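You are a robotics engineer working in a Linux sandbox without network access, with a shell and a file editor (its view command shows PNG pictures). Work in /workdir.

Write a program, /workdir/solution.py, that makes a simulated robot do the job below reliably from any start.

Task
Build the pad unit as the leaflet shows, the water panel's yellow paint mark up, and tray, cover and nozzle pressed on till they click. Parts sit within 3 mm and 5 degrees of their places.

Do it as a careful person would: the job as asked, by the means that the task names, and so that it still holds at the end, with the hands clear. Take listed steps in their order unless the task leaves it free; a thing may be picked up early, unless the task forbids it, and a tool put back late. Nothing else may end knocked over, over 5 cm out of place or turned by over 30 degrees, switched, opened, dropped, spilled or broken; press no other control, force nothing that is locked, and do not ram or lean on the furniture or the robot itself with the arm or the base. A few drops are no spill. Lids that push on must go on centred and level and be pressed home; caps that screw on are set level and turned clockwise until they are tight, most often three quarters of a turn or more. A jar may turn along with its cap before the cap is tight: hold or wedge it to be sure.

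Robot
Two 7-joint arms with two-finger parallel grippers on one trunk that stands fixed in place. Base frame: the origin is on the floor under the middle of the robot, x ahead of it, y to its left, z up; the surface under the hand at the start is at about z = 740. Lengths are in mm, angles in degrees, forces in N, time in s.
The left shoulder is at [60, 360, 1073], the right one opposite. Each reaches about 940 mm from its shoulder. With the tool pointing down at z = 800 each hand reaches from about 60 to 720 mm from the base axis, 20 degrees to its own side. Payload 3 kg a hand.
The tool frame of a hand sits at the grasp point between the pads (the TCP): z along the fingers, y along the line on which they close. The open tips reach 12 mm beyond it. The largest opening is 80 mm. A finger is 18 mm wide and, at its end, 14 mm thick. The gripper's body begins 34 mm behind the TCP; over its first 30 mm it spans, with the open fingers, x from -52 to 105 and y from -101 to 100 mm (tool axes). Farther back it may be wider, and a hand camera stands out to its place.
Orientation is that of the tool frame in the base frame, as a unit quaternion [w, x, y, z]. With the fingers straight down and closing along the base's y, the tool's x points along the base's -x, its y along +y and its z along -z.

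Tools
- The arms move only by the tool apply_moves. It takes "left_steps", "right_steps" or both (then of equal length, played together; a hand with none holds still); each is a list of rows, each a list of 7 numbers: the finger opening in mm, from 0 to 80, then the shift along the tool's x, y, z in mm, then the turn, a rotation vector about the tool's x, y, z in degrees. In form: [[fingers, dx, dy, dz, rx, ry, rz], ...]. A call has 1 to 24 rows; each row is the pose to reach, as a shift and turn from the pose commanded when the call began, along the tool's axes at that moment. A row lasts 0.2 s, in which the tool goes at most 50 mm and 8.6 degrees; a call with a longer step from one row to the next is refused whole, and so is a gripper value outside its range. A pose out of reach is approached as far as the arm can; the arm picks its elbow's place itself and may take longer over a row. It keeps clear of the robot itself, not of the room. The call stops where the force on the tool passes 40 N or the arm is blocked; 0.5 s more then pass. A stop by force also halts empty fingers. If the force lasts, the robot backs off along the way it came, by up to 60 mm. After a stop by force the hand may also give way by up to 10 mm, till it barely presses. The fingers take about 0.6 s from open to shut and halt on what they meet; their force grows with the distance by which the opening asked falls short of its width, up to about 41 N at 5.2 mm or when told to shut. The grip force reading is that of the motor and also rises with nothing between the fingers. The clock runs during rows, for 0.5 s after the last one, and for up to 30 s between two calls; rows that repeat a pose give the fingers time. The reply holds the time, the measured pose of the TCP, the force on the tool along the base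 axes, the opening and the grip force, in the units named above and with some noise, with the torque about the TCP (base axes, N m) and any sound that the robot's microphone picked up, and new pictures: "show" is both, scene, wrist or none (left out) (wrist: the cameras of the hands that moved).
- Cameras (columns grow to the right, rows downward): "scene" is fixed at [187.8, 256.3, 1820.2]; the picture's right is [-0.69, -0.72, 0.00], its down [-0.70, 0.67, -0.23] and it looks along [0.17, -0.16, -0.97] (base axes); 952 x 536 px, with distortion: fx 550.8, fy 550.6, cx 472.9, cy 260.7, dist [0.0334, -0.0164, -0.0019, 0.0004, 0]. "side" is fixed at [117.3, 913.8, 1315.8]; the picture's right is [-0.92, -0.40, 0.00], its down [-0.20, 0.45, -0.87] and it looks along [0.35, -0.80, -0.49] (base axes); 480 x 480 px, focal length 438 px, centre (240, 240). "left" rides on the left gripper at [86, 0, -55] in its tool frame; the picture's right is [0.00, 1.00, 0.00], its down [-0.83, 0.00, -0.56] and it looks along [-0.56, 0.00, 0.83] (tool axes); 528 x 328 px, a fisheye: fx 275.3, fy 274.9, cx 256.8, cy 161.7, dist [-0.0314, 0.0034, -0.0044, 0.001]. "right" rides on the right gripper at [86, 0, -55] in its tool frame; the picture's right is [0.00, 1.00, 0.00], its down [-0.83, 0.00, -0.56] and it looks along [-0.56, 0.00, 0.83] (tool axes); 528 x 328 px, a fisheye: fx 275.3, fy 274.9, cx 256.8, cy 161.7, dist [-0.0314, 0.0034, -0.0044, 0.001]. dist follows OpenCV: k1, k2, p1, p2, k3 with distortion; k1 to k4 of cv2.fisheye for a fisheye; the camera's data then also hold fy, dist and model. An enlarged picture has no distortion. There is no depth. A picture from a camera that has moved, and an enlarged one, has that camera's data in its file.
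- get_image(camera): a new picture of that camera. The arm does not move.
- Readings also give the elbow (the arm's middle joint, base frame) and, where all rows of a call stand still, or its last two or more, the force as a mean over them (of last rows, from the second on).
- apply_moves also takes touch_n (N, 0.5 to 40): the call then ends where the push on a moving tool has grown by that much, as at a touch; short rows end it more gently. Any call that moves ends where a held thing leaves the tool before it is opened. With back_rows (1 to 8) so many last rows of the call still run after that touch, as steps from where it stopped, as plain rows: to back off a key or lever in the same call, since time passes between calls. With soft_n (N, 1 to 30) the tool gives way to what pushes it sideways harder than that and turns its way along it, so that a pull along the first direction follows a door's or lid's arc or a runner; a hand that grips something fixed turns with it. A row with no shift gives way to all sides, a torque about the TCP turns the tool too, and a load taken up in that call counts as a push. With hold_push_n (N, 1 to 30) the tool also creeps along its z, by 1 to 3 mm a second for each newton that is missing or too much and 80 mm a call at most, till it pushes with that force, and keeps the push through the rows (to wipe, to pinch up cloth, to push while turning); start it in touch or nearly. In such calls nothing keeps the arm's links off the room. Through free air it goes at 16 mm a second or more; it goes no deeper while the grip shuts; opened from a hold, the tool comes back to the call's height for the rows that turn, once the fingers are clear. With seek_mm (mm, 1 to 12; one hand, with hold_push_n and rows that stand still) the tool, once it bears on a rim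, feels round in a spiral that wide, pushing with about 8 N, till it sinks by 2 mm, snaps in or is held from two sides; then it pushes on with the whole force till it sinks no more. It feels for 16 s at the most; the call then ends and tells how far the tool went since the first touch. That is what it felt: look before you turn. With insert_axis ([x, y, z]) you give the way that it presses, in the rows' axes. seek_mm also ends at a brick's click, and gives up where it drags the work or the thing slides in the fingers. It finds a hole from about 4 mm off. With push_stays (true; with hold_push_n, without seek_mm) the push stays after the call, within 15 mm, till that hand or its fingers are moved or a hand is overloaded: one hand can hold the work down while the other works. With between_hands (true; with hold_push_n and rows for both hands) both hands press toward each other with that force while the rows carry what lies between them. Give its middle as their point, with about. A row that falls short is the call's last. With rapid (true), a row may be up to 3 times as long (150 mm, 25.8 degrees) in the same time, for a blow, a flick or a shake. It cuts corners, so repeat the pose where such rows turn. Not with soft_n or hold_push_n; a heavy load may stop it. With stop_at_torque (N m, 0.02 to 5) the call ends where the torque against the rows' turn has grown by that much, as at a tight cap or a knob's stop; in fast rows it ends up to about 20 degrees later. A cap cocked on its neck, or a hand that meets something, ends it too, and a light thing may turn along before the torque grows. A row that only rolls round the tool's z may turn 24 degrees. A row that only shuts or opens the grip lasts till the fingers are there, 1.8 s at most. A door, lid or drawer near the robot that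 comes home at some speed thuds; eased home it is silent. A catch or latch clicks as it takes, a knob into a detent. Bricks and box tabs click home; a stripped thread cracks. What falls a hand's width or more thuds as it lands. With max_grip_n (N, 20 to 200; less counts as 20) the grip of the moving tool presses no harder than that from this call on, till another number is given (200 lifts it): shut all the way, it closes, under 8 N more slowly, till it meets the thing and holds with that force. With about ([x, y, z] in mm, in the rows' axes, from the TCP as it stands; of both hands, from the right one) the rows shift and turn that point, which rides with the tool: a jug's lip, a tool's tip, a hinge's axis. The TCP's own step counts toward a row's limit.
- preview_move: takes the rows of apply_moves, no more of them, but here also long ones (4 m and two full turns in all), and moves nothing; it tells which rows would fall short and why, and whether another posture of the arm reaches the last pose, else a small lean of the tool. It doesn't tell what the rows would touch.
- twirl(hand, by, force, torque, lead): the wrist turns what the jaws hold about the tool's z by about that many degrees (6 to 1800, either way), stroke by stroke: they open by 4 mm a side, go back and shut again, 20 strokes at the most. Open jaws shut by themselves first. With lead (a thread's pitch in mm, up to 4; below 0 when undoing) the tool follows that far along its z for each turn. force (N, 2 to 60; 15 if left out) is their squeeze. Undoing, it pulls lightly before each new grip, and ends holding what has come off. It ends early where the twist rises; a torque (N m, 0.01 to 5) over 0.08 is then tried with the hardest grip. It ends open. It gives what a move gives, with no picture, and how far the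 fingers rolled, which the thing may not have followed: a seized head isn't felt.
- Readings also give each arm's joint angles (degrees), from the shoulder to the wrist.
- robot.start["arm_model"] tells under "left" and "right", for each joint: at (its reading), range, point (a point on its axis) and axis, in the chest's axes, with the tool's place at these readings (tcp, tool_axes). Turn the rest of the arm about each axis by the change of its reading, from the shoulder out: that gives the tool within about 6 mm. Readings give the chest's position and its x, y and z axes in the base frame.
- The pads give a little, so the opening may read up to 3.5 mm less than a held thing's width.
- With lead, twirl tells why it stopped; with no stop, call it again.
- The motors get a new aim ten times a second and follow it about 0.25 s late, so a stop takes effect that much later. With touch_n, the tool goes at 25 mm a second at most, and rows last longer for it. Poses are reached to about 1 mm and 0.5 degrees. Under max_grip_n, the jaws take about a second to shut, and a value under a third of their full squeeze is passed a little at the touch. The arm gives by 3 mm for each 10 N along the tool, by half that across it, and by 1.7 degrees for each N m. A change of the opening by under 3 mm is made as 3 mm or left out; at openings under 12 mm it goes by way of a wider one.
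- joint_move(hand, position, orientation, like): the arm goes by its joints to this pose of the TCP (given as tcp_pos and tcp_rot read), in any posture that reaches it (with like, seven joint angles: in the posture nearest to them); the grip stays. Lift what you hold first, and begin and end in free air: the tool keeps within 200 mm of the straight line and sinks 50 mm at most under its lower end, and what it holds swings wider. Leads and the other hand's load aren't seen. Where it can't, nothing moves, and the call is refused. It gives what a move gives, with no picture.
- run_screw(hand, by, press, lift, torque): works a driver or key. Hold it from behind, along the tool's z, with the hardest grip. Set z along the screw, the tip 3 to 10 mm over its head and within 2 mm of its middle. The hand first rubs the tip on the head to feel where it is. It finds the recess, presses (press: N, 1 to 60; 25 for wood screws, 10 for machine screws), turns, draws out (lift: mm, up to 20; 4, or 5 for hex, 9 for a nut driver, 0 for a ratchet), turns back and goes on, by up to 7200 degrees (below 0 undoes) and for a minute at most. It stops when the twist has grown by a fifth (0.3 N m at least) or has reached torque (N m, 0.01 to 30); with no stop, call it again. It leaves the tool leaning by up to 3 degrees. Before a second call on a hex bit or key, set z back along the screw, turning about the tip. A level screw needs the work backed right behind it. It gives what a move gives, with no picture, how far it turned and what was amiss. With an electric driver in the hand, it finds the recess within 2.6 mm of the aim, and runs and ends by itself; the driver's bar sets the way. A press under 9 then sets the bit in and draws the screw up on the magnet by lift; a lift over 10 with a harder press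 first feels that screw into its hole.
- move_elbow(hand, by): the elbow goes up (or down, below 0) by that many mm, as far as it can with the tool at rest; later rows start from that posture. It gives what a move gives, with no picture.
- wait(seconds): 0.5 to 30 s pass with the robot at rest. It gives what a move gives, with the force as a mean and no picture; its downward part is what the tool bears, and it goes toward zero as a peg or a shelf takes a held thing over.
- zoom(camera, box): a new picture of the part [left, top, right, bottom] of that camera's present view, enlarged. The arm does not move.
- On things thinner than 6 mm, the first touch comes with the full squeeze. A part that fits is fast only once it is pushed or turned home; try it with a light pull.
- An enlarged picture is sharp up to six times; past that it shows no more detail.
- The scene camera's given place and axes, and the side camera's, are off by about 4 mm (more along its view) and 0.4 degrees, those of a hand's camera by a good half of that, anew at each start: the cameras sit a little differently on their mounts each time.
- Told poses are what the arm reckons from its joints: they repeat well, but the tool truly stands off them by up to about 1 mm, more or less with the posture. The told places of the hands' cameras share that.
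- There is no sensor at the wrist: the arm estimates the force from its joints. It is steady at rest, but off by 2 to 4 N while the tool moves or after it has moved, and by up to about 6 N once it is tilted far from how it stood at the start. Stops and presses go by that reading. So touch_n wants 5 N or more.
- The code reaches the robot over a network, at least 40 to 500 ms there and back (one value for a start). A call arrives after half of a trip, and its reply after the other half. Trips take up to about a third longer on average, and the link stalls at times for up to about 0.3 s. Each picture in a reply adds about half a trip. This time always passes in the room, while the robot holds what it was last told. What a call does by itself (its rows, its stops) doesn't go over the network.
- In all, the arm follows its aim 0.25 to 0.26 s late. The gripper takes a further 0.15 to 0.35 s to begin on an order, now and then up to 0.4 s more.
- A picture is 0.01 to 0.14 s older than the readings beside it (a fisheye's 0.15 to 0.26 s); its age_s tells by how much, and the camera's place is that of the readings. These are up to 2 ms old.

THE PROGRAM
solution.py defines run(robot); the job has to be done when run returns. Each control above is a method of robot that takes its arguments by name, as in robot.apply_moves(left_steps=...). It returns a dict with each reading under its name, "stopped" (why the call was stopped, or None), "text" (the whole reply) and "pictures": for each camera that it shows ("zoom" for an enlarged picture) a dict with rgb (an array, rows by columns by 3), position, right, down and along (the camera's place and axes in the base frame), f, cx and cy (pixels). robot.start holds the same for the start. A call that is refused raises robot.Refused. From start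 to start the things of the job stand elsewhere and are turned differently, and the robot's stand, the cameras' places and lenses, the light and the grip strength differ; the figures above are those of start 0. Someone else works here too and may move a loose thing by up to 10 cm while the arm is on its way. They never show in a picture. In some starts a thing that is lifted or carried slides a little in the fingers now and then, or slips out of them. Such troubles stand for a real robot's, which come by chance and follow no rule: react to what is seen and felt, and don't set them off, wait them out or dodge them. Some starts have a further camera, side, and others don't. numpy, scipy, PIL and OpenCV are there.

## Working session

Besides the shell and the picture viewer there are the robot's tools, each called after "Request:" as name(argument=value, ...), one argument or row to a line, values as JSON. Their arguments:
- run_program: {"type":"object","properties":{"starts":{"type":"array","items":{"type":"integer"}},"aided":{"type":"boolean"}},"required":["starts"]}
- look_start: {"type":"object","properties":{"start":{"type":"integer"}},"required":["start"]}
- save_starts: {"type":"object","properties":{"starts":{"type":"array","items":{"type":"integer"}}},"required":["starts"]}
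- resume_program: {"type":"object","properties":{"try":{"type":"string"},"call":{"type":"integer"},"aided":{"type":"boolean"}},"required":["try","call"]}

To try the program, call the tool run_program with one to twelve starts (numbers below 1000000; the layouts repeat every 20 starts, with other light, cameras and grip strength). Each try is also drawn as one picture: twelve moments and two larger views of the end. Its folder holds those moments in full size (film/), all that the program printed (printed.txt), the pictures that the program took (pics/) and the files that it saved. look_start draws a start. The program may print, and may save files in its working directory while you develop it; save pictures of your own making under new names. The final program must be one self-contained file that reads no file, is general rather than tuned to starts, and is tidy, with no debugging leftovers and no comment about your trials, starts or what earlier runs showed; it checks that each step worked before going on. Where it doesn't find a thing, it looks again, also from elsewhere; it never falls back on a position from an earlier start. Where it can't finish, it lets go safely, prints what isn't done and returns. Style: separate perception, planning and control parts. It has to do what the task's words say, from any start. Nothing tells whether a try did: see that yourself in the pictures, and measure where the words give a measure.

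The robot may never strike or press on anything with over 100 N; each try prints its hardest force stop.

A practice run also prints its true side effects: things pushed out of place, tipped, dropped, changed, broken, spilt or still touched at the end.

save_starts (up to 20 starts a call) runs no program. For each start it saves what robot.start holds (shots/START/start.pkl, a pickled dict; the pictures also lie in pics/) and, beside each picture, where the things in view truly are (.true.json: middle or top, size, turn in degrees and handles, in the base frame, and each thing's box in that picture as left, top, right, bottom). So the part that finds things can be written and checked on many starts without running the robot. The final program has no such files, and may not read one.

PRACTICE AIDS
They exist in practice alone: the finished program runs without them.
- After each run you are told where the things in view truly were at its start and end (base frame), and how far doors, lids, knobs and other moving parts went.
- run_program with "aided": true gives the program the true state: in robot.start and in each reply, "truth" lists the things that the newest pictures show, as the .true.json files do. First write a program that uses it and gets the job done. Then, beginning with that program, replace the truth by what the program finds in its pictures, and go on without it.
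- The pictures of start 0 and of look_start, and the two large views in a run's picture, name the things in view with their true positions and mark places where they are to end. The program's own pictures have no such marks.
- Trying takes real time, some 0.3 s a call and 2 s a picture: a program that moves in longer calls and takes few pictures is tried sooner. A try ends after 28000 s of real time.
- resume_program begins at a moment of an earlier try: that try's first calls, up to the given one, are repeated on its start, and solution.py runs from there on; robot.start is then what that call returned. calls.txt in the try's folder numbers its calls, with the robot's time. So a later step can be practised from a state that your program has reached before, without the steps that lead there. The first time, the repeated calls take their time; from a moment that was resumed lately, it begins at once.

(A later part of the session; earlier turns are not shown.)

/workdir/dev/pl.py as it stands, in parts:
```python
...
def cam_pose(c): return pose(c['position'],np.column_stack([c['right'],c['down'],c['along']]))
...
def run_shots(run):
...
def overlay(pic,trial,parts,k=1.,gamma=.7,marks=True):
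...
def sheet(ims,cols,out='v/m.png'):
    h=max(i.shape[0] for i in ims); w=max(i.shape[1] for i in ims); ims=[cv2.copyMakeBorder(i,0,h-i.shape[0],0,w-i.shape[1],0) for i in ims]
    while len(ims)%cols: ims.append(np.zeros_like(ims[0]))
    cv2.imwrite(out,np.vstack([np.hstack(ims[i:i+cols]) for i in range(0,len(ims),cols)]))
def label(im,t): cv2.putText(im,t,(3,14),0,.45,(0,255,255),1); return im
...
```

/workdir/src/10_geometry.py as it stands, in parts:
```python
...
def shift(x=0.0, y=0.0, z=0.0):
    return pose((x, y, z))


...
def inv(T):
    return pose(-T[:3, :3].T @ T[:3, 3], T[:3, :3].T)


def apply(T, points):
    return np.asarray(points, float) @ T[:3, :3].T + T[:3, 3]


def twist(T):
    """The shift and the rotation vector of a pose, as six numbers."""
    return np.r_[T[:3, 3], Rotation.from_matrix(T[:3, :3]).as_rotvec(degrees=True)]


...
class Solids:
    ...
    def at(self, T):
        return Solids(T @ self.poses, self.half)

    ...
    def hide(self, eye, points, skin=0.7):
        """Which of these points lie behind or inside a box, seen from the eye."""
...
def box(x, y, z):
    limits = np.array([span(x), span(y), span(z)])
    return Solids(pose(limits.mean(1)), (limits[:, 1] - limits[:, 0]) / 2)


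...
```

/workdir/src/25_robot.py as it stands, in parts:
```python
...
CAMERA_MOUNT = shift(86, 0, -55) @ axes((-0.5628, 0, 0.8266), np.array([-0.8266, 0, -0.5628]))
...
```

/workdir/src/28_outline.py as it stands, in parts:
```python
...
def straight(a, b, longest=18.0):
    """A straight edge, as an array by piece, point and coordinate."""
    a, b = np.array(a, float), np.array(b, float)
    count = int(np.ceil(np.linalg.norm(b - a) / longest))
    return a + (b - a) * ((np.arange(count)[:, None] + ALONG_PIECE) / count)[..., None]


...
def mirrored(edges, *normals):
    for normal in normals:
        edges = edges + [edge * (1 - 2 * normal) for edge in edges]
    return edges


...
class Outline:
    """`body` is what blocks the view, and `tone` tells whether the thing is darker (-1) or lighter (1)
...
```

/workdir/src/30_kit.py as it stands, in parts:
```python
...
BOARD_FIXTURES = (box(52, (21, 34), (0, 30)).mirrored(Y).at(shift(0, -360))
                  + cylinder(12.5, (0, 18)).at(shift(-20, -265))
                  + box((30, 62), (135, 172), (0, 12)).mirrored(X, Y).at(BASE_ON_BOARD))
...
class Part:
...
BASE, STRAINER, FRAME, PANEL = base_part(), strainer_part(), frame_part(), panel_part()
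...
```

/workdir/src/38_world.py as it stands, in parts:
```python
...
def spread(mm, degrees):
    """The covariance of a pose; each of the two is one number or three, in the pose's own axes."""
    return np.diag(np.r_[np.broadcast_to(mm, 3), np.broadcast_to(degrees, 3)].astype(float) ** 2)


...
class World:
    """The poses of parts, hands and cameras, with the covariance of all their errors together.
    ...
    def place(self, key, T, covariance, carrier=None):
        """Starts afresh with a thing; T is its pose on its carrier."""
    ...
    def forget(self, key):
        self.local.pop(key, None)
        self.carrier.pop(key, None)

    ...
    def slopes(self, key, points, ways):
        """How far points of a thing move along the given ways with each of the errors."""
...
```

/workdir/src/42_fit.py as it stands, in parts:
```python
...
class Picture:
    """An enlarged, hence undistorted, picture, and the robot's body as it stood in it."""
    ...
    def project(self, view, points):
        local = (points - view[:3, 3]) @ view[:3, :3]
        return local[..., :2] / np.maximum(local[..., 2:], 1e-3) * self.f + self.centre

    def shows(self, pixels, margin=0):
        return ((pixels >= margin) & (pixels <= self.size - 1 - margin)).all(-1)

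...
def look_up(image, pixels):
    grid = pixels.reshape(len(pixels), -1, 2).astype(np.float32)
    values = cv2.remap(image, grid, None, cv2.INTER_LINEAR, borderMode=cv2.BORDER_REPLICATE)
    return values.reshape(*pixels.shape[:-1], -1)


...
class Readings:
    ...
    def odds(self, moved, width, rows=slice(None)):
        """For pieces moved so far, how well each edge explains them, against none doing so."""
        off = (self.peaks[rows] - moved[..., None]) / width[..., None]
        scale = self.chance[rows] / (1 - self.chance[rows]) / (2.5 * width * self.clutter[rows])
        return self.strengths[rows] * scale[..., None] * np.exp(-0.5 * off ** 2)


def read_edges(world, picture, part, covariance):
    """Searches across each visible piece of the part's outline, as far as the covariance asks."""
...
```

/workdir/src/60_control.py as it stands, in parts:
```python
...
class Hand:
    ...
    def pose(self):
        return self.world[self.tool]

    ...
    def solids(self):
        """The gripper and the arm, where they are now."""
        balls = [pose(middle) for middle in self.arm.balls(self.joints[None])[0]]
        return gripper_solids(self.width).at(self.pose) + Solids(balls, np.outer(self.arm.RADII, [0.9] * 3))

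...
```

```bash
cd /workdir && export OMP_NUM_THREADS=1 && cat > /tmp/l.py <<'EOF'
exec(open('/workdir/dev/pl.py').read())
ims=[]
for n in range(20,30):
    S=run_shots(f'020_start{n}'); s=S[0]; print(n,np.round(s['pic']['position']),s['pic']['f'],s['pic']['rgb'].shape)
    ims.append(label(cv2.resize(s['pic']['rgb'][...,::-1],None,fx=.5,fy=.5,interpolation=cv2.INTER_AREA),str(n)))
sheet(ims,4)
S=run_shots('020_start20')+run_shots('020_start22')
sheet([s['pic']['rgb'][...,::-1] for s in S if s['tag'] in('fingers','narrow')][1:7],3,'v/t.png')
EOF
python /tmp/l.py
```

```text
20 [ 492.  236. 1846.] 471.2 (537, 952, 3)
21 [ 313.  198. 1875.] 574.4 (537, 952, 3)
22 [ 181.  211. 2156.] 804.6 (537, 952, 3)
23 [ 399.  217. 1882.] 481.4 (537, 952, 3)
24 [ 906.   56. 2181.] 893.3 (537, 952, 3)
25 [ 500.  179. 1845.] 484.9 (537, 952, 3)
26 [ 453.  217. 2201.] 658.0 (537, 952, 3)
27 [ 532.   88. 1848.] 475.8 (537, 952, 3)
28 [ 333.  243. 1809.] 532.2 (537, 952, 3)
29 [  42.   80. 2144.] 749.1 (537, 952, 3)
```

View /workdir/v/m.png

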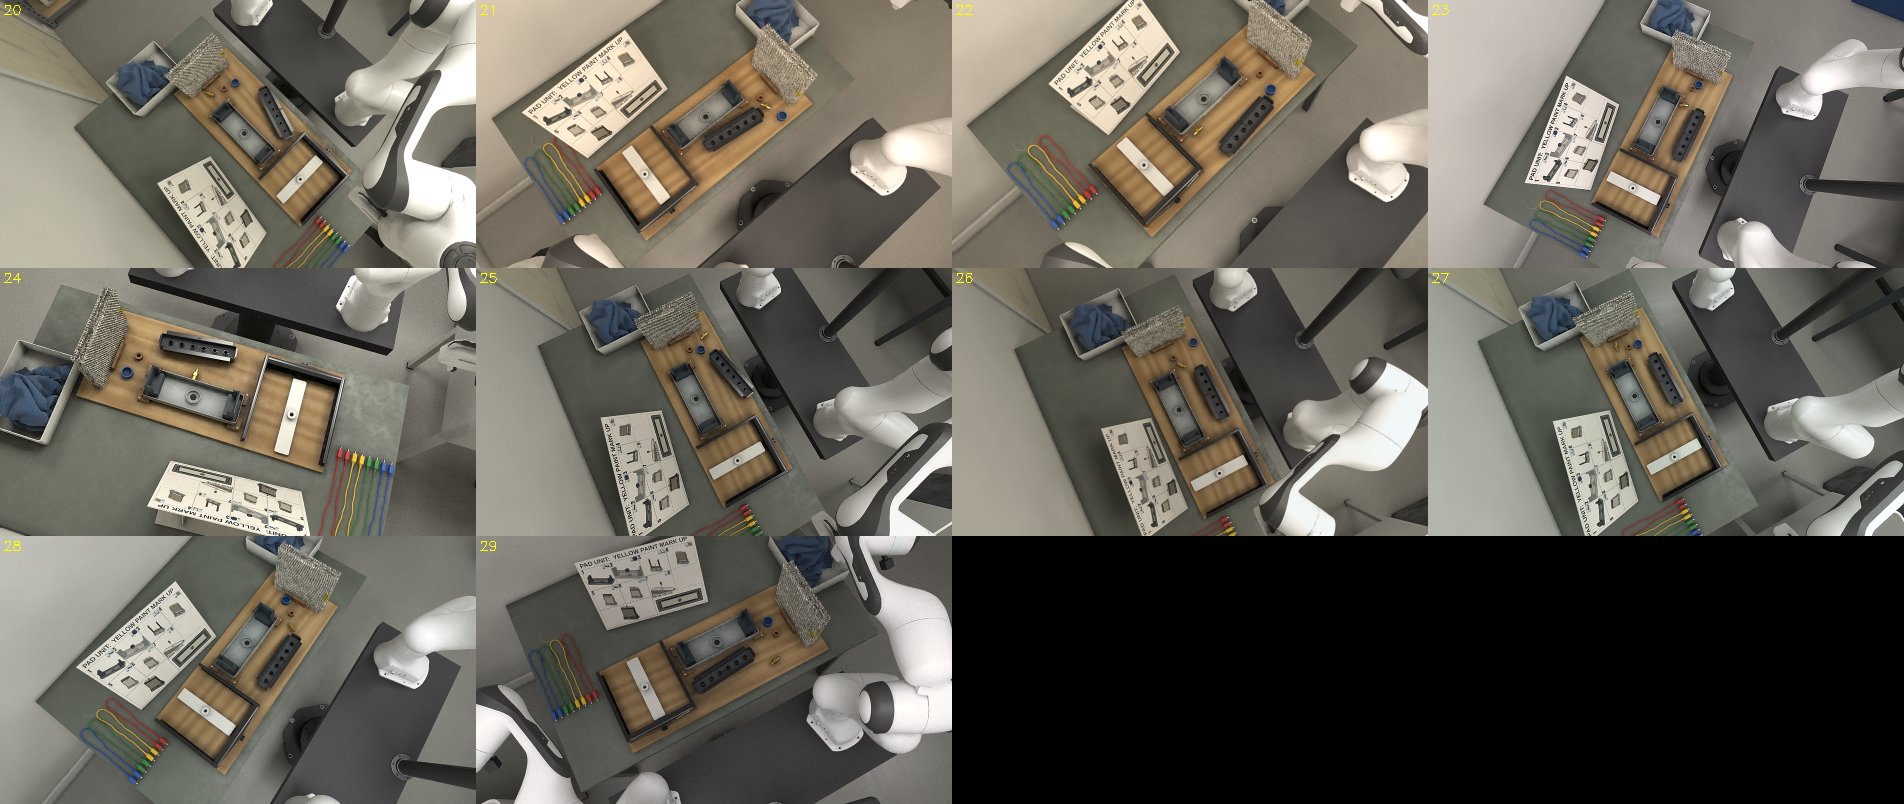

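View /workdir/v/t.png

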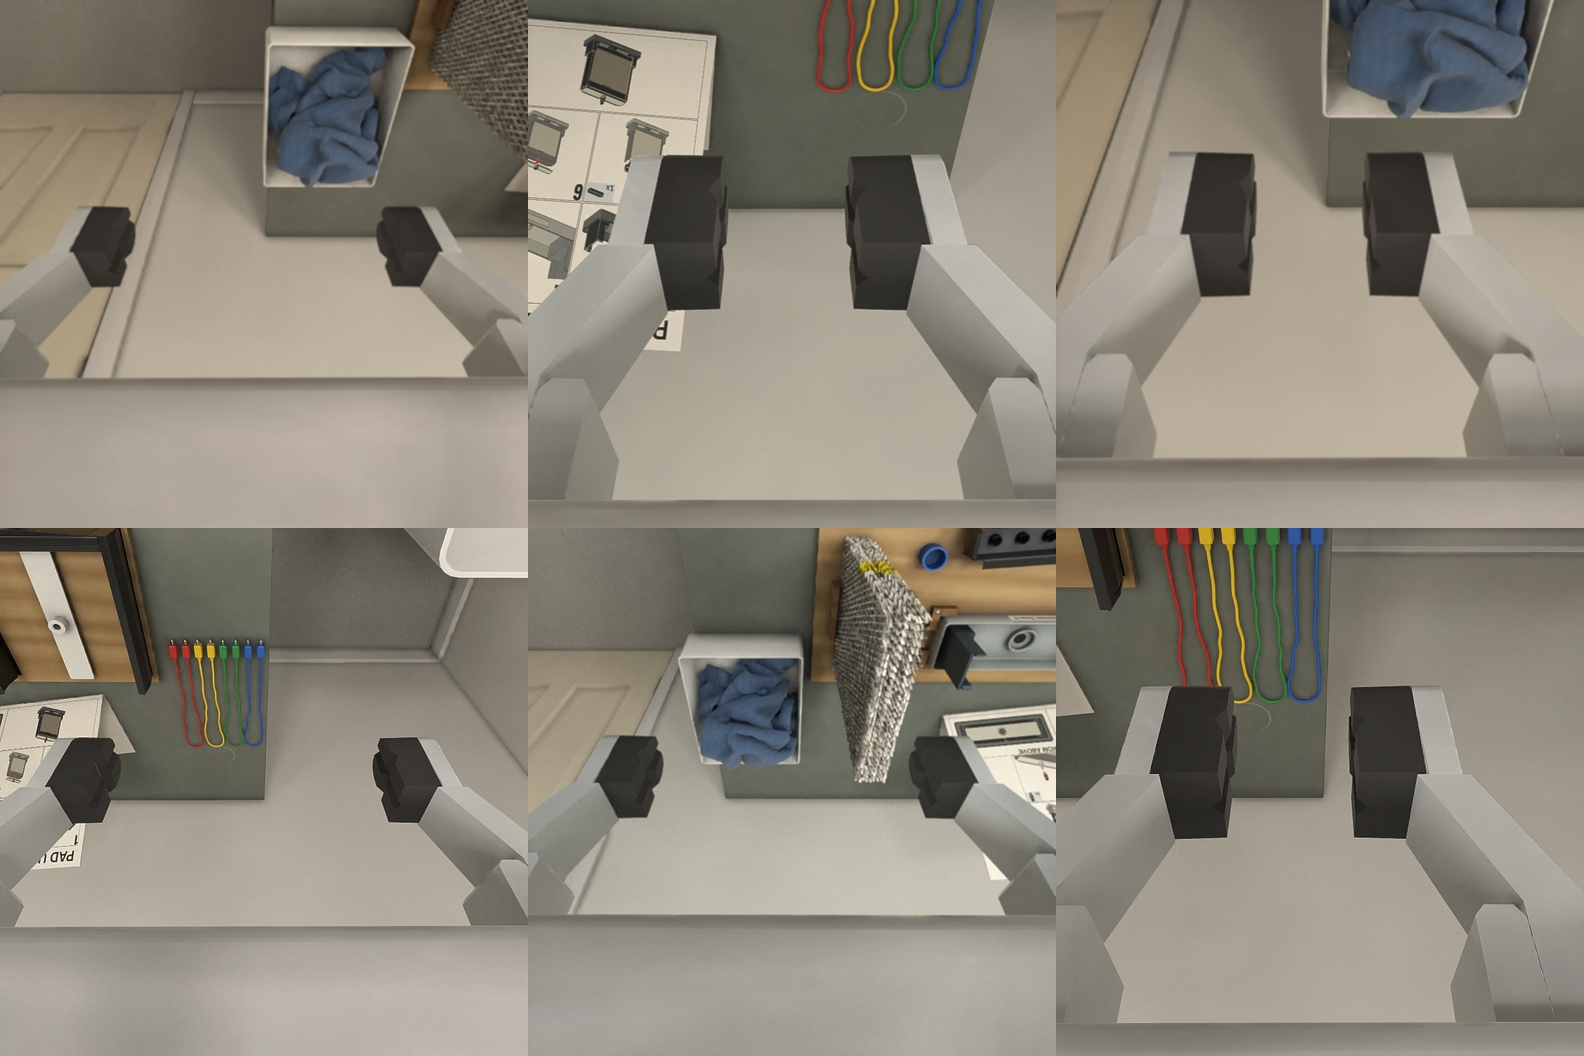

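```bash
cd /workdir && export OMP_NUM_THREADS=1 && cat > /tmp/l.py <<'EOF'
exec(open('/workdir/dev/pl.py').read())
S=[s for s in run_shots('020_start20') if s['cam']=='right']
a,b=S[0],S[1]; wa,wb=a['hands']['right'][2],b['hands']['right'][2]; print(wa,wb)
pts={'A':((88,207),(423,207),(141,153),(367,153)),'B':((74,251),(437,251),(125,234),(383,233)),'C':((91,286),(422,286),(145,296),(363,295)),'D':((122,286),(391,286),(195,294),(314,295)),'E':((129,207),(383,207),(198,154),(311,153))}
for k,(l1,r1,l2,r2) in pts.items():
    n=lambda s,p:(np.array(p)-[s['pic']['cx'],s['pic']['cy']])/s['pic']['f']
    d1=n(a,r1)[0]-n(a,l1)[0]; d2=n(b,r2)[0]-n(b,l2)[0]; z=(wa-wb)/(d1-d2); y=(d1*z-wa)/2; v=np.mean([n(a,r1)[1],n(a,l1)[1],n(b,r2)[1],n(b,l2)[1]])
    print(k,z,y,apply(CAMERA_MOUNT,[0,v*z,z]))
EOF
python /tmp/l.py
```

```text
80.0 19.5
A 94.92338438753919 8.667483577939443 [10.73  0.    8.59]
B 90.55305539691604 10.307252998286693 [ 3.98  0.   -1.3 ]
C 94.70160406338591 7.974029606643313 [-8.14  0.   -4.53]
D 97.72906001699658 0.2343390642364298 [-11.08   0.    -2.87]
E 103.69408706226776 0.3096083774349694 [ 3.73  0.   14.44]
```

```bash
cd /workdir && export OMP_NUM_THREADS=1 && cat > dev/p4.py <<'EOF'
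exec(open('/workdir/dev/pl.py').read())
SS=[]
for n in range(20,30):
    S=run_shots(f'020_start{n}')
    for h in('left','right'): SS.append([(Picture(s['pic'],'cam',box(1,1,1).at(shift(z=-500))),s['hands'][h][2]) for s in S if s['cam']==h])
K=np.array([(9,0,10),(9,8.7,10),(9,9,-5),(-9,8.3,-5),(-9,0.2,-4.5)],float)  # E A B C D
def pads(K,w):
    P=K+[0,w/2,0]; edges=mirrored([straight(a,b,5) for a,b in zip(P,P[1:])],Y)
    return Part('pad',None,Outline(box(8.5,(w/2+.5,w/2+8.5),(-4.5,9.5)).mirrored(Y),edges,tone=-1))
M=[CAMERA_MOUNT]*len(SS); sd=np.r_[[1.8]*3,[.22]*3]
for it in range(7):
    rows=[];rhs=[];fr=[]
    for k,pics in enumerate(SS):
        W=World(); W.place('cam',CAMERA_MOUNT,spread(1.8,.22))
        for pic,w in pics:
            p=pads(K,w); W.place(p,pose(),spread(.6 if it<2 else .1,.5 if it<2 else 0))
            W,sup=fit(W,[pic],[p]); fr.append(sup[p]); W.forget(p)
        M[k]=W['cam']; e=twist(inv(CAMERA_MOUNT)@M[k])
        for pic,w in pics:
            p=pads(K,w); W.place(p,pose(),spread(.3,0)); r=read_edges(W,pic,p,W.covariance); d=r.debug; sc=np.linalg.norm(d[:,8:11],axis=1)
            o=r.odds(np.zeros(len(sc)),sc*(.9 if it<2 else .4)); pk=r.peaks[np.arange(len(sc)),o.argmax(1)]
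            for i in np.flatnonzero(o.max(1)>1):
                j=int(d[i,0])%4; sg=[1,1 if d[i,0]<4 else -1,1]; pt=d[i,11:14]*sg-[0,w/2,0]; t=(pt-K[j])@(K[j+1]-K[j])/np.sum((K[j+1]-K[j])**2)
                row=np.zeros(15+6*len(SS)); row[3*j:3*j+3]=(1-t)*d[i,8:11]*sg; row[3*j+3:3*j+6]=t*d[i,8:11]*sg; row[15+6*k:21+6*k]=r.slopes[i,W.slot['cam']]
                rows.append(row/sc[i]/.15); rhs.append(pk[i]/sc[i]/.15)
            W.forget(p)
        for j in range(6): row=np.zeros(15+6*len(SS)); row[15+6*k+j]=1/sd[j]; rows.append(row); rhs.append(-e[j]/sd[j])
    for j in range(15): row=np.zeros(15+6*len(SS)); row[j]=1/1.; rows.append(row); rhs.append(0)
    A=np.array(rows);b=np.array(rhs); x=np.linalg.lstsq(A,b,rcond=None)[0]; K+=x[:15].reshape(5,3)
    print(it,len(b),np.mean(fr).round(2),np.min(fr).round(2),'rms',(np.std(A@x-b)*.15).round(3),K.round(2).tolist())
E=np.array([twist(inv(CAMERA_MOUNT)@m) for m in M]); print(E.mean(0),E.std(0)); print(np.sqrt(np.diag(W.covariance)[:6]))
ims=[]
for k in (0,5,13):
  for pic,w in SS[k]:
    W=World(); W.place('cam',M[k],spread(0,0)); p=pads(K,w); W.place(p,pose(),spread(0,0)); ims.append(overlay(pic,W,[p],1.2,.6)[120:420])
sheet(ims,2)
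EOF
python dev/p4.py
```

```text
0 1095 0.85 0.79 rms 0.109 [[8.31, -0.0, 9.36], [8.28, 9.76, 9.56], [10.31, 8.84, -5.67], [-6.92, 7.66, -7.06], [-8.56, 0.11, -5.98]]
1 1090 0.88 0.86 rms 0.108 [[8.26, 0.01, 9.09], [8.48, 9.79, 9.08], [10.61, 8.8, -6.15], [-6.61, 7.64, -7.6], [-8.32, -0.02, -6.5]]
2 1095 0.85 0.83 rms 0.106 [[8.3, 0.0, 8.92], [8.53, 9.8, 8.89], [10.73, 8.78, -6.37], [-6.54, 7.64, -7.81], [-8.11, -0.1, -6.77]]
3 1095 0.84 0.82 rms 0.106 [[8.37, 0.0, 8.79], [8.56, 9.8, 8.81], [10.75, 8.78, -6.46], [-6.52, 7.64, -7.89], [-7.9, -0.17, -6.95]]
4 1095 0.84 0.82 rms 0.106 [[8.47, 0.0, 8.69], [8.57, 9.8, 8.77], [10.76, 8.78, -6.49], [-6.51, 7.64, -7.93], [-7.72, -0.22, -7.07]]
5 1095 0.84 0.82 rms 0.106 [[8.55, 0.0, 8.6], [8.57, 9.8, 8.75], [10.77, 8.78, -6.51], [-6.5, 7.64, -7.95], [-7.58, -0.25, -7.16]]
6 1095 0.84 0.82 rms 0.106 [[8.64, 0.0, 8.53], [8.58, 9.8, 8.74], [10.78, 8.78, -6.52], [-6.49, 7.64, -7.96], [-7.47, -0.27, -7.22]]
[0.41 0.04 0.07 0.   0.03 0.  ] [1.42 1.34 2.5  0.04 0.05 0.04]
[0.39 0.38 0.3  0.21 0.19 0.14]
```

View /workdir/v/m.png

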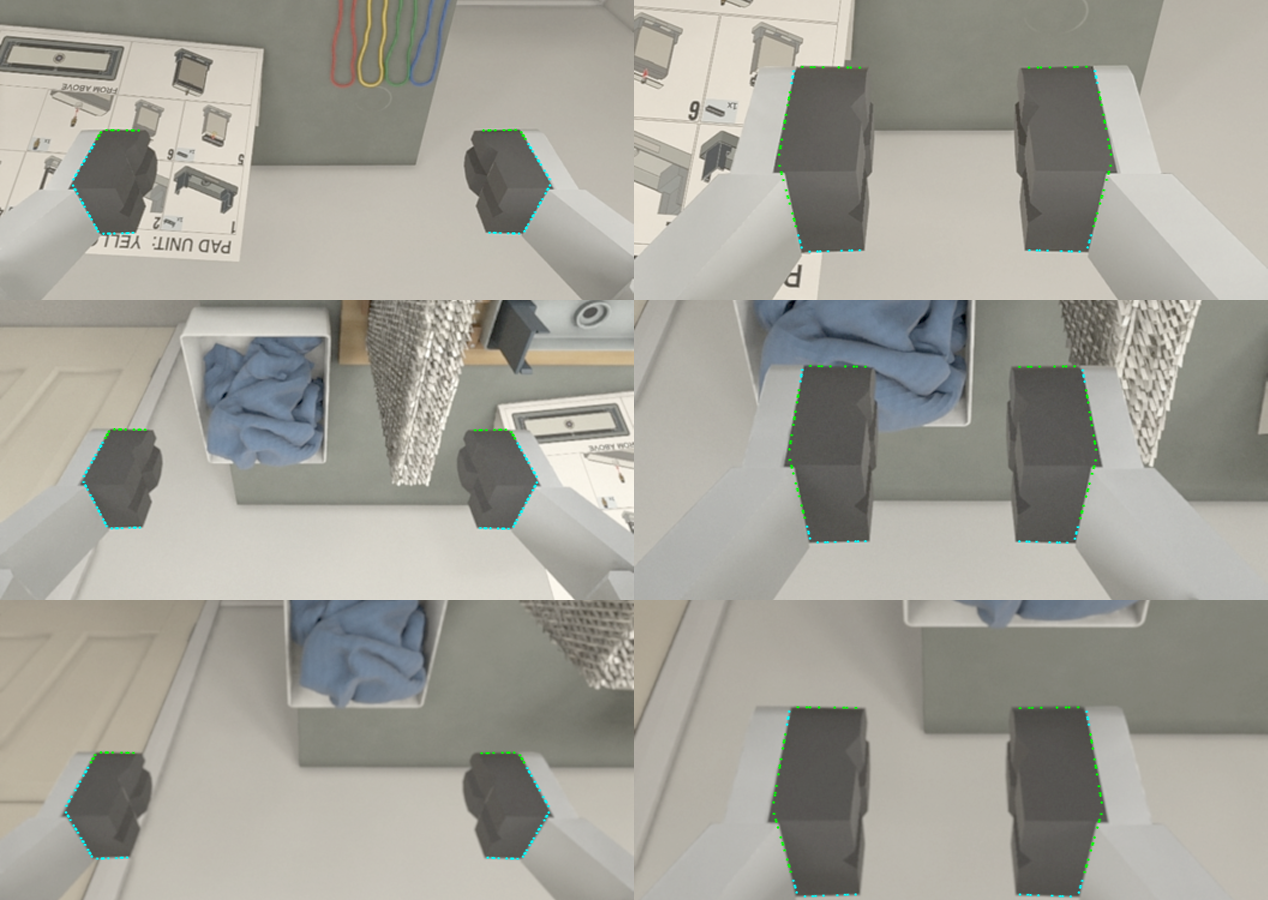

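```bash
cd /workdir && export OMP_NUM_THREADS=1 && cat > /tmp/l.py <<'EOF'
exec(open('/workdir/dev/pl.py').read())
import collections
acc=collections.defaultdict(list); rng=np.random.default_rng(0)
def feats(L): return np.stack([L.mean(-1),L[...,0]-L[...,2],L[...,1]-(L[...,0]+L[...,2])/2],-1)
def inside(S,n=400):
    i=rng.choice(len(S.half),n,p=S.half.prod(1)/S.half.prod(1).sum()); return (S.poses[i,:3,:3]@(rng.uniform(-.9,.9,(n,3))*S.half[i])[...,None])[...,0]+S.poses[i,:3,3]
shots=[run_shots(f'020_start{n}')[0] for n in range(20,30)]+[s for s in run_shots('019_start7') if 'whole' in s['tag']][::3]
for s in shots:
    W=World()
    for p,T in s['poses'].items(): W.place(p,T,spread(.3,.2))
    W.place('c',cam_pose(s['pic']),spread(4,.4)); pic=Picture(s['pic'],'c',s['screens']); W,sup=fit(W,[pic],[p for p in W.parts if p is not PANEL]); C=W['c']; eye=C[:3,3]
    def samp(P,hide):
        px=pic.project(C,P); ok=pic.shows(px,2)&~(hide+s['screens']).hide(eye,P); return look_up(pic.logs,px[ok]) if ok.any() else np.zeros((0,3))
    B=apply(W.board,np.c_[rng.uniform(-165,165,3000),rng.uniform(-415,415,3000),np.zeros(3000)]); wood=samp(B,W.solids()); w=np.median(wood,0)
    print(s['name'],np.round(np.exp(w)-16),feats(w),{p.name:round(float(v),2) for p,v in sup.items()})
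    g=s['cam']=='scene'
    acc[g,'wood'].append(feats(wood-w))
    acc[g,'bench'].append(feats(samp(apply(W.board,np.c_[rng.uniform(175,200,300),rng.uniform(-415,415,300),np.zeros(300)-12]),W.solids())-w))
    acc[g,'fixt'].append(feats(samp(inside(BOARD_FIXTURES.at(W.board)),sum((p.solids.at(W[p]) for p in W.parts),box(1,1,1)))-w))
    for p in W.parts: acc[g,p.name].append(feats(samp(inside(p.outline.body.at(W[p])),W.solids([p]))-w))
    acc[g,'mark'].append(feats(samp(apply(W[PANEL],np.c_[rng.uniform(-18,18,300),rng.uniform(-10,10,300),np.zeros(300)+120]),W.solids([PANEL]))-w))
for k,v in sorted(acc.items()):
    v=np.concatenate(v)
    if len(v): print(k,*[np.percentile(v[:,i],[5,25,50,75,95]) for i in range(3)])
EOF
python /tmp/l.py
```

```text
020_start20/0 [139. 112.  75.] [4.8  0.53 0.08] {'base': 0.72, 'strainer': 0.35, 'frame': 0.83, 'tray': 0.71, 'cover': 0.91, 'nozzle': 0.21}
020_start21/0 [159. 120.  77.] [4.87 0.63 0.06] {'base': 0.61, 'strainer': 0.33, 'frame': 0.84, 'tray': 0.78, 'cover': 0.92, 'nozzle': 0.39}
020_start22/0 [158. 122.  79.] [4.88 0.61 0.07] {'base': 0.67, 'strainer': 0.27, 'frame': 0.79, 'tray': 0.83, 'cover': 0.92, 'nozzle': 0.5}
020_start23/0 [149. 118.  84.] [4.87 0.5  0.04] {'base': 0.75, 'strainer': 0.32, 'frame': 0.81, 'tray': 0.83, 'cover': 0.92, 'nozzle': 0.27}
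020_start24/0 [158. 127.  89.] [4.93 0.5  0.06] {'base': 0.69, 'strainer': 0.37, 'frame': 0.8, 'tray': 0.8, 'cover': 0.93, 'nozzle': 0.34}
020_start25/0 [121.  98.  67.] [4.69 0.5  0.07] {'base': 0.77, 'strainer': 0.39, 'frame': 0.81, 'tray': 0.72, 'cover': 0.93, 'nozzle': 0.13}
020_start26/0 [118.  93.  63.] [4.65 0.53 0.06] {'base': 0.72, 'strainer': 0.31, 'frame': 0.87, 'tray': 0.63, 'cover': 0.92, 'nozzle': 0.03}
020_start27/0 [128. 107.  75.] [4.77 0.46 0.07] {'base': 0.74, 'strainer': 0.4, 'frame': 0.82, 'tray': 0.72, 'cover': 0.92, 'nozzle': 0.18}
020_start28/0 [136. 111.  78.] [4.8  0.48 0.06] {'base': 0.75, 'strainer': 0.55, 'frame': 0.89, 'tray': 0.84, 'cover': 0.93, 'nozzle': 0.3}
020_start29/0 [107.  85.  59.] [4.58 0.49 0.05] {'base': 0.58, 'strainer': 0.27, 'frame': 0.86, 'tray': 0.84, 'cover': 0.92, 'nozzle': 0.26}
019_start7/1 [126. 102.  72.] [4.74 0.48 0.05] {'base': 0.52, 'strainer': 0.0, 'frame': 0.68, 'tray': 0.0, 'cover': 0.9, 'nozzle': 0.0}
019_start7/25 [114.  91.  64.] [4.64 0.49 0.05] {'base': 0.65, 'strainer': 0.69, 'frame': 0.67, 'tray': 0.66, 'cover': 0.89, 'nozzle': 0.0}
019_start7/49 [122.  98.  71.] [4.71 0.46 0.04] {'base': 0.79, 'strainer': 0.0, 'frame': 0.86, 'tray': 0.84, 'cover': 0.91, 'nozzle': 0.0}
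019_start7/65 [118.  95.  67.] [4.68 0.48 0.05] {'base': 0.71, 'strainer': 0.81, 'frame': 0.0, 'tray': 0.84, 'cover': 0.0, 'nozzle': 0.69}
019_start7/77 [117.  93.  64.] [4.66 0.5  0.05] {'base': 0.85, 'strainer': 0.66, 'frame': 0.0, 'tray': 0.0, 'cover': 0.0, 'nozzle': 0.65}
019_start7/89 [103.  80.  57.] [4.54 0.49 0.03] {'base': 0.65, 'strainer': 0.0, 'frame': 0.73, 'tray': 0.69, 'cover': 0.0, 'nozzle': 0.0}
019_start7/101 [98. 77. 53.] [4.5  0.5  0.05] {'base': 0.72, 'strainer': 0.0, 'frame': 0.35, 'tray': 0.79, 'cover': 0.83, 'nozzle': 0.36}
019_start7/110 [91. 73. 51.] [4.46 0.47 0.04] {'base': 0.0, 'strainer': 0.81, 'frame': 0.0, 'tray': 0.0, 'cover': 0.0, 'nozzle': 0.0}
019_start7/113 [67. 50. 34.] [4.18 0.51 0.03] {'base': 0.0, 'strainer': 0.0, 'frame': 0.0, 'tray': 0.0, 'cover': 0.0, 'nozzle': 0.86}
(False, 'base') [-1.11 -0.84 -0.64  0.01  0.29] [-0.69 -0.64 -0.6  -0.51 -0.4 ] [-0.05 -0.04 -0.03 -0.02 -0.01]
(False, 'bench') [-0.32 -0.21 -0.12 -0.03  0.14] [-0.46 -0.44 -0.42 -0.36 -0.01] [-0.02 -0.01 -0.01 -0.    0.01]
(False, 'cover') [-0.59  0.53  0.61  0.67  0.7 ] [-0.45 -0.45 -0.44 -0.43 -0.36] [-0.05 -0.04 -0.04 -0.04 -0.03]
(False, 'fixt') [-1.18 -0.65 -0.48 -0.32 -0.13] [-0.37  0.05  0.12  0.17  0.21] [-0.06 -0.04 -0.03 -0.02 -0.  ]
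(False, 'frame') [-1.75 -1.23 -0.76 -0.55  0.34] [-0.49 -0.47 -0.45 -0.27 -0.11] [-0.07 -0.06 -0.05 -0.03 -0.  ]
(False, 'nozzle') [-0.54 -0.35  0.07  0.29  0.53] [-0.22  0.33  0.36  0.44  0.61] [-0.02  0.14  0.17  0.18  0.2 ]
(False, 'panel') [-0.66 -0.33 -0.1   0.17  0.47] [-0.41 -0.38 -0.36 -0.32 -0.25] [-0.05 -0.04 -0.03 -0.03 -0.01]
(False, 'strainer') [-1.11 -0.91 -0.8  -0.6  -0.09] [-1.6  -1.3  -1.13 -1.   -0.81] [-0.13 -0.1  -0.08 -0.06 -0.01]
(False, 'tray') [-1.61 -1.02 -0.66 -0.47 -0.29] [-0.58 -0.55 -0.49 -0.45 -0.15] [-0.08 -0.06 -0.05 -0.04 -0.02]
(False, 'wood') [-0.52 -0.12 -0.    0.09  0.19] [-0.12 -0.03 -0.01  0.02  0.06] [-0.02 -0.01  0.    0.01  0.02]
(True, 'base') [-0.9  -0.62 -0.49 -0.02  0.24] [-0.69 -0.63 -0.57 -0.49 -0.43] [-0.05 -0.04 -0.03 -0.03 -0.02]
(True, 'bench') [-0.34 -0.21 -0.14 -0.11 -0.05] [-0.45 -0.44 -0.43 -0.42 -0.4 ] [-0.02 -0.01 -0.01 -0.    0.  ]
(True, 'cover') [-1.02  0.48  0.58  0.62  0.66] [-0.47 -0.45 -0.44 -0.43 -0.31] [-0.05 -0.04 -0.04 -0.04 -0.02]
(True, 'fixt') [-1.07 -0.59 -0.38 -0.21 -0.1 ] [-0.49 -0.06  0.02  0.1   0.24] [-0.06 -0.04 -0.03 -0.02  0.  ]
(True, 'frame') [-1.32 -0.75 -0.64 -0.35  0.2 ] [-0.49 -0.47 -0.46 -0.44 -0.27] [-0.07 -0.06 -0.05 -0.04 -0.03]
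(True, 'mark') [-0.57 -0.21  0.    0.19  0.43] [-0.4  -0.35 -0.18  0.31  0.77] [-0.03 -0.02  0.04  0.25  0.46]
(True, 'nozzle') [-0.63 -0.32 -0.09  0.1   0.56] [-0.32  0.09  0.3   0.42  0.7 ] [-0.04  0.1   0.15  0.18  0.26]
(True, 'panel') [-0.39 -0.06  0.1   0.23  0.39] [-0.41 -0.38 -0.36 -0.34 -0.27] [-0.04 -0.03 -0.03 -0.02 -0.  ]
(True, 'strainer') [-0.97 -0.67 -0.55 -0.46 -0.14] [-1.54 -1.24 -1.13 -1.   -0.9 ] [-0.12 -0.11 -0.1  -0.08 -0.04]
(True, 'tray') [-1.52 -0.86 -0.64 -0.4  -0.03] [-0.57 -0.52 -0.49 -0.47 -0.3 ] [-0.07 -0.06 -0.05 -0.05 -0.03]
(True, 'wood') [-0.5  -0.11 -0.    0.08  0.17] [-0.14 -0.04 -0.01  0.01  0.05] [-0.02 -0.    0.    0.01  0.02]
```

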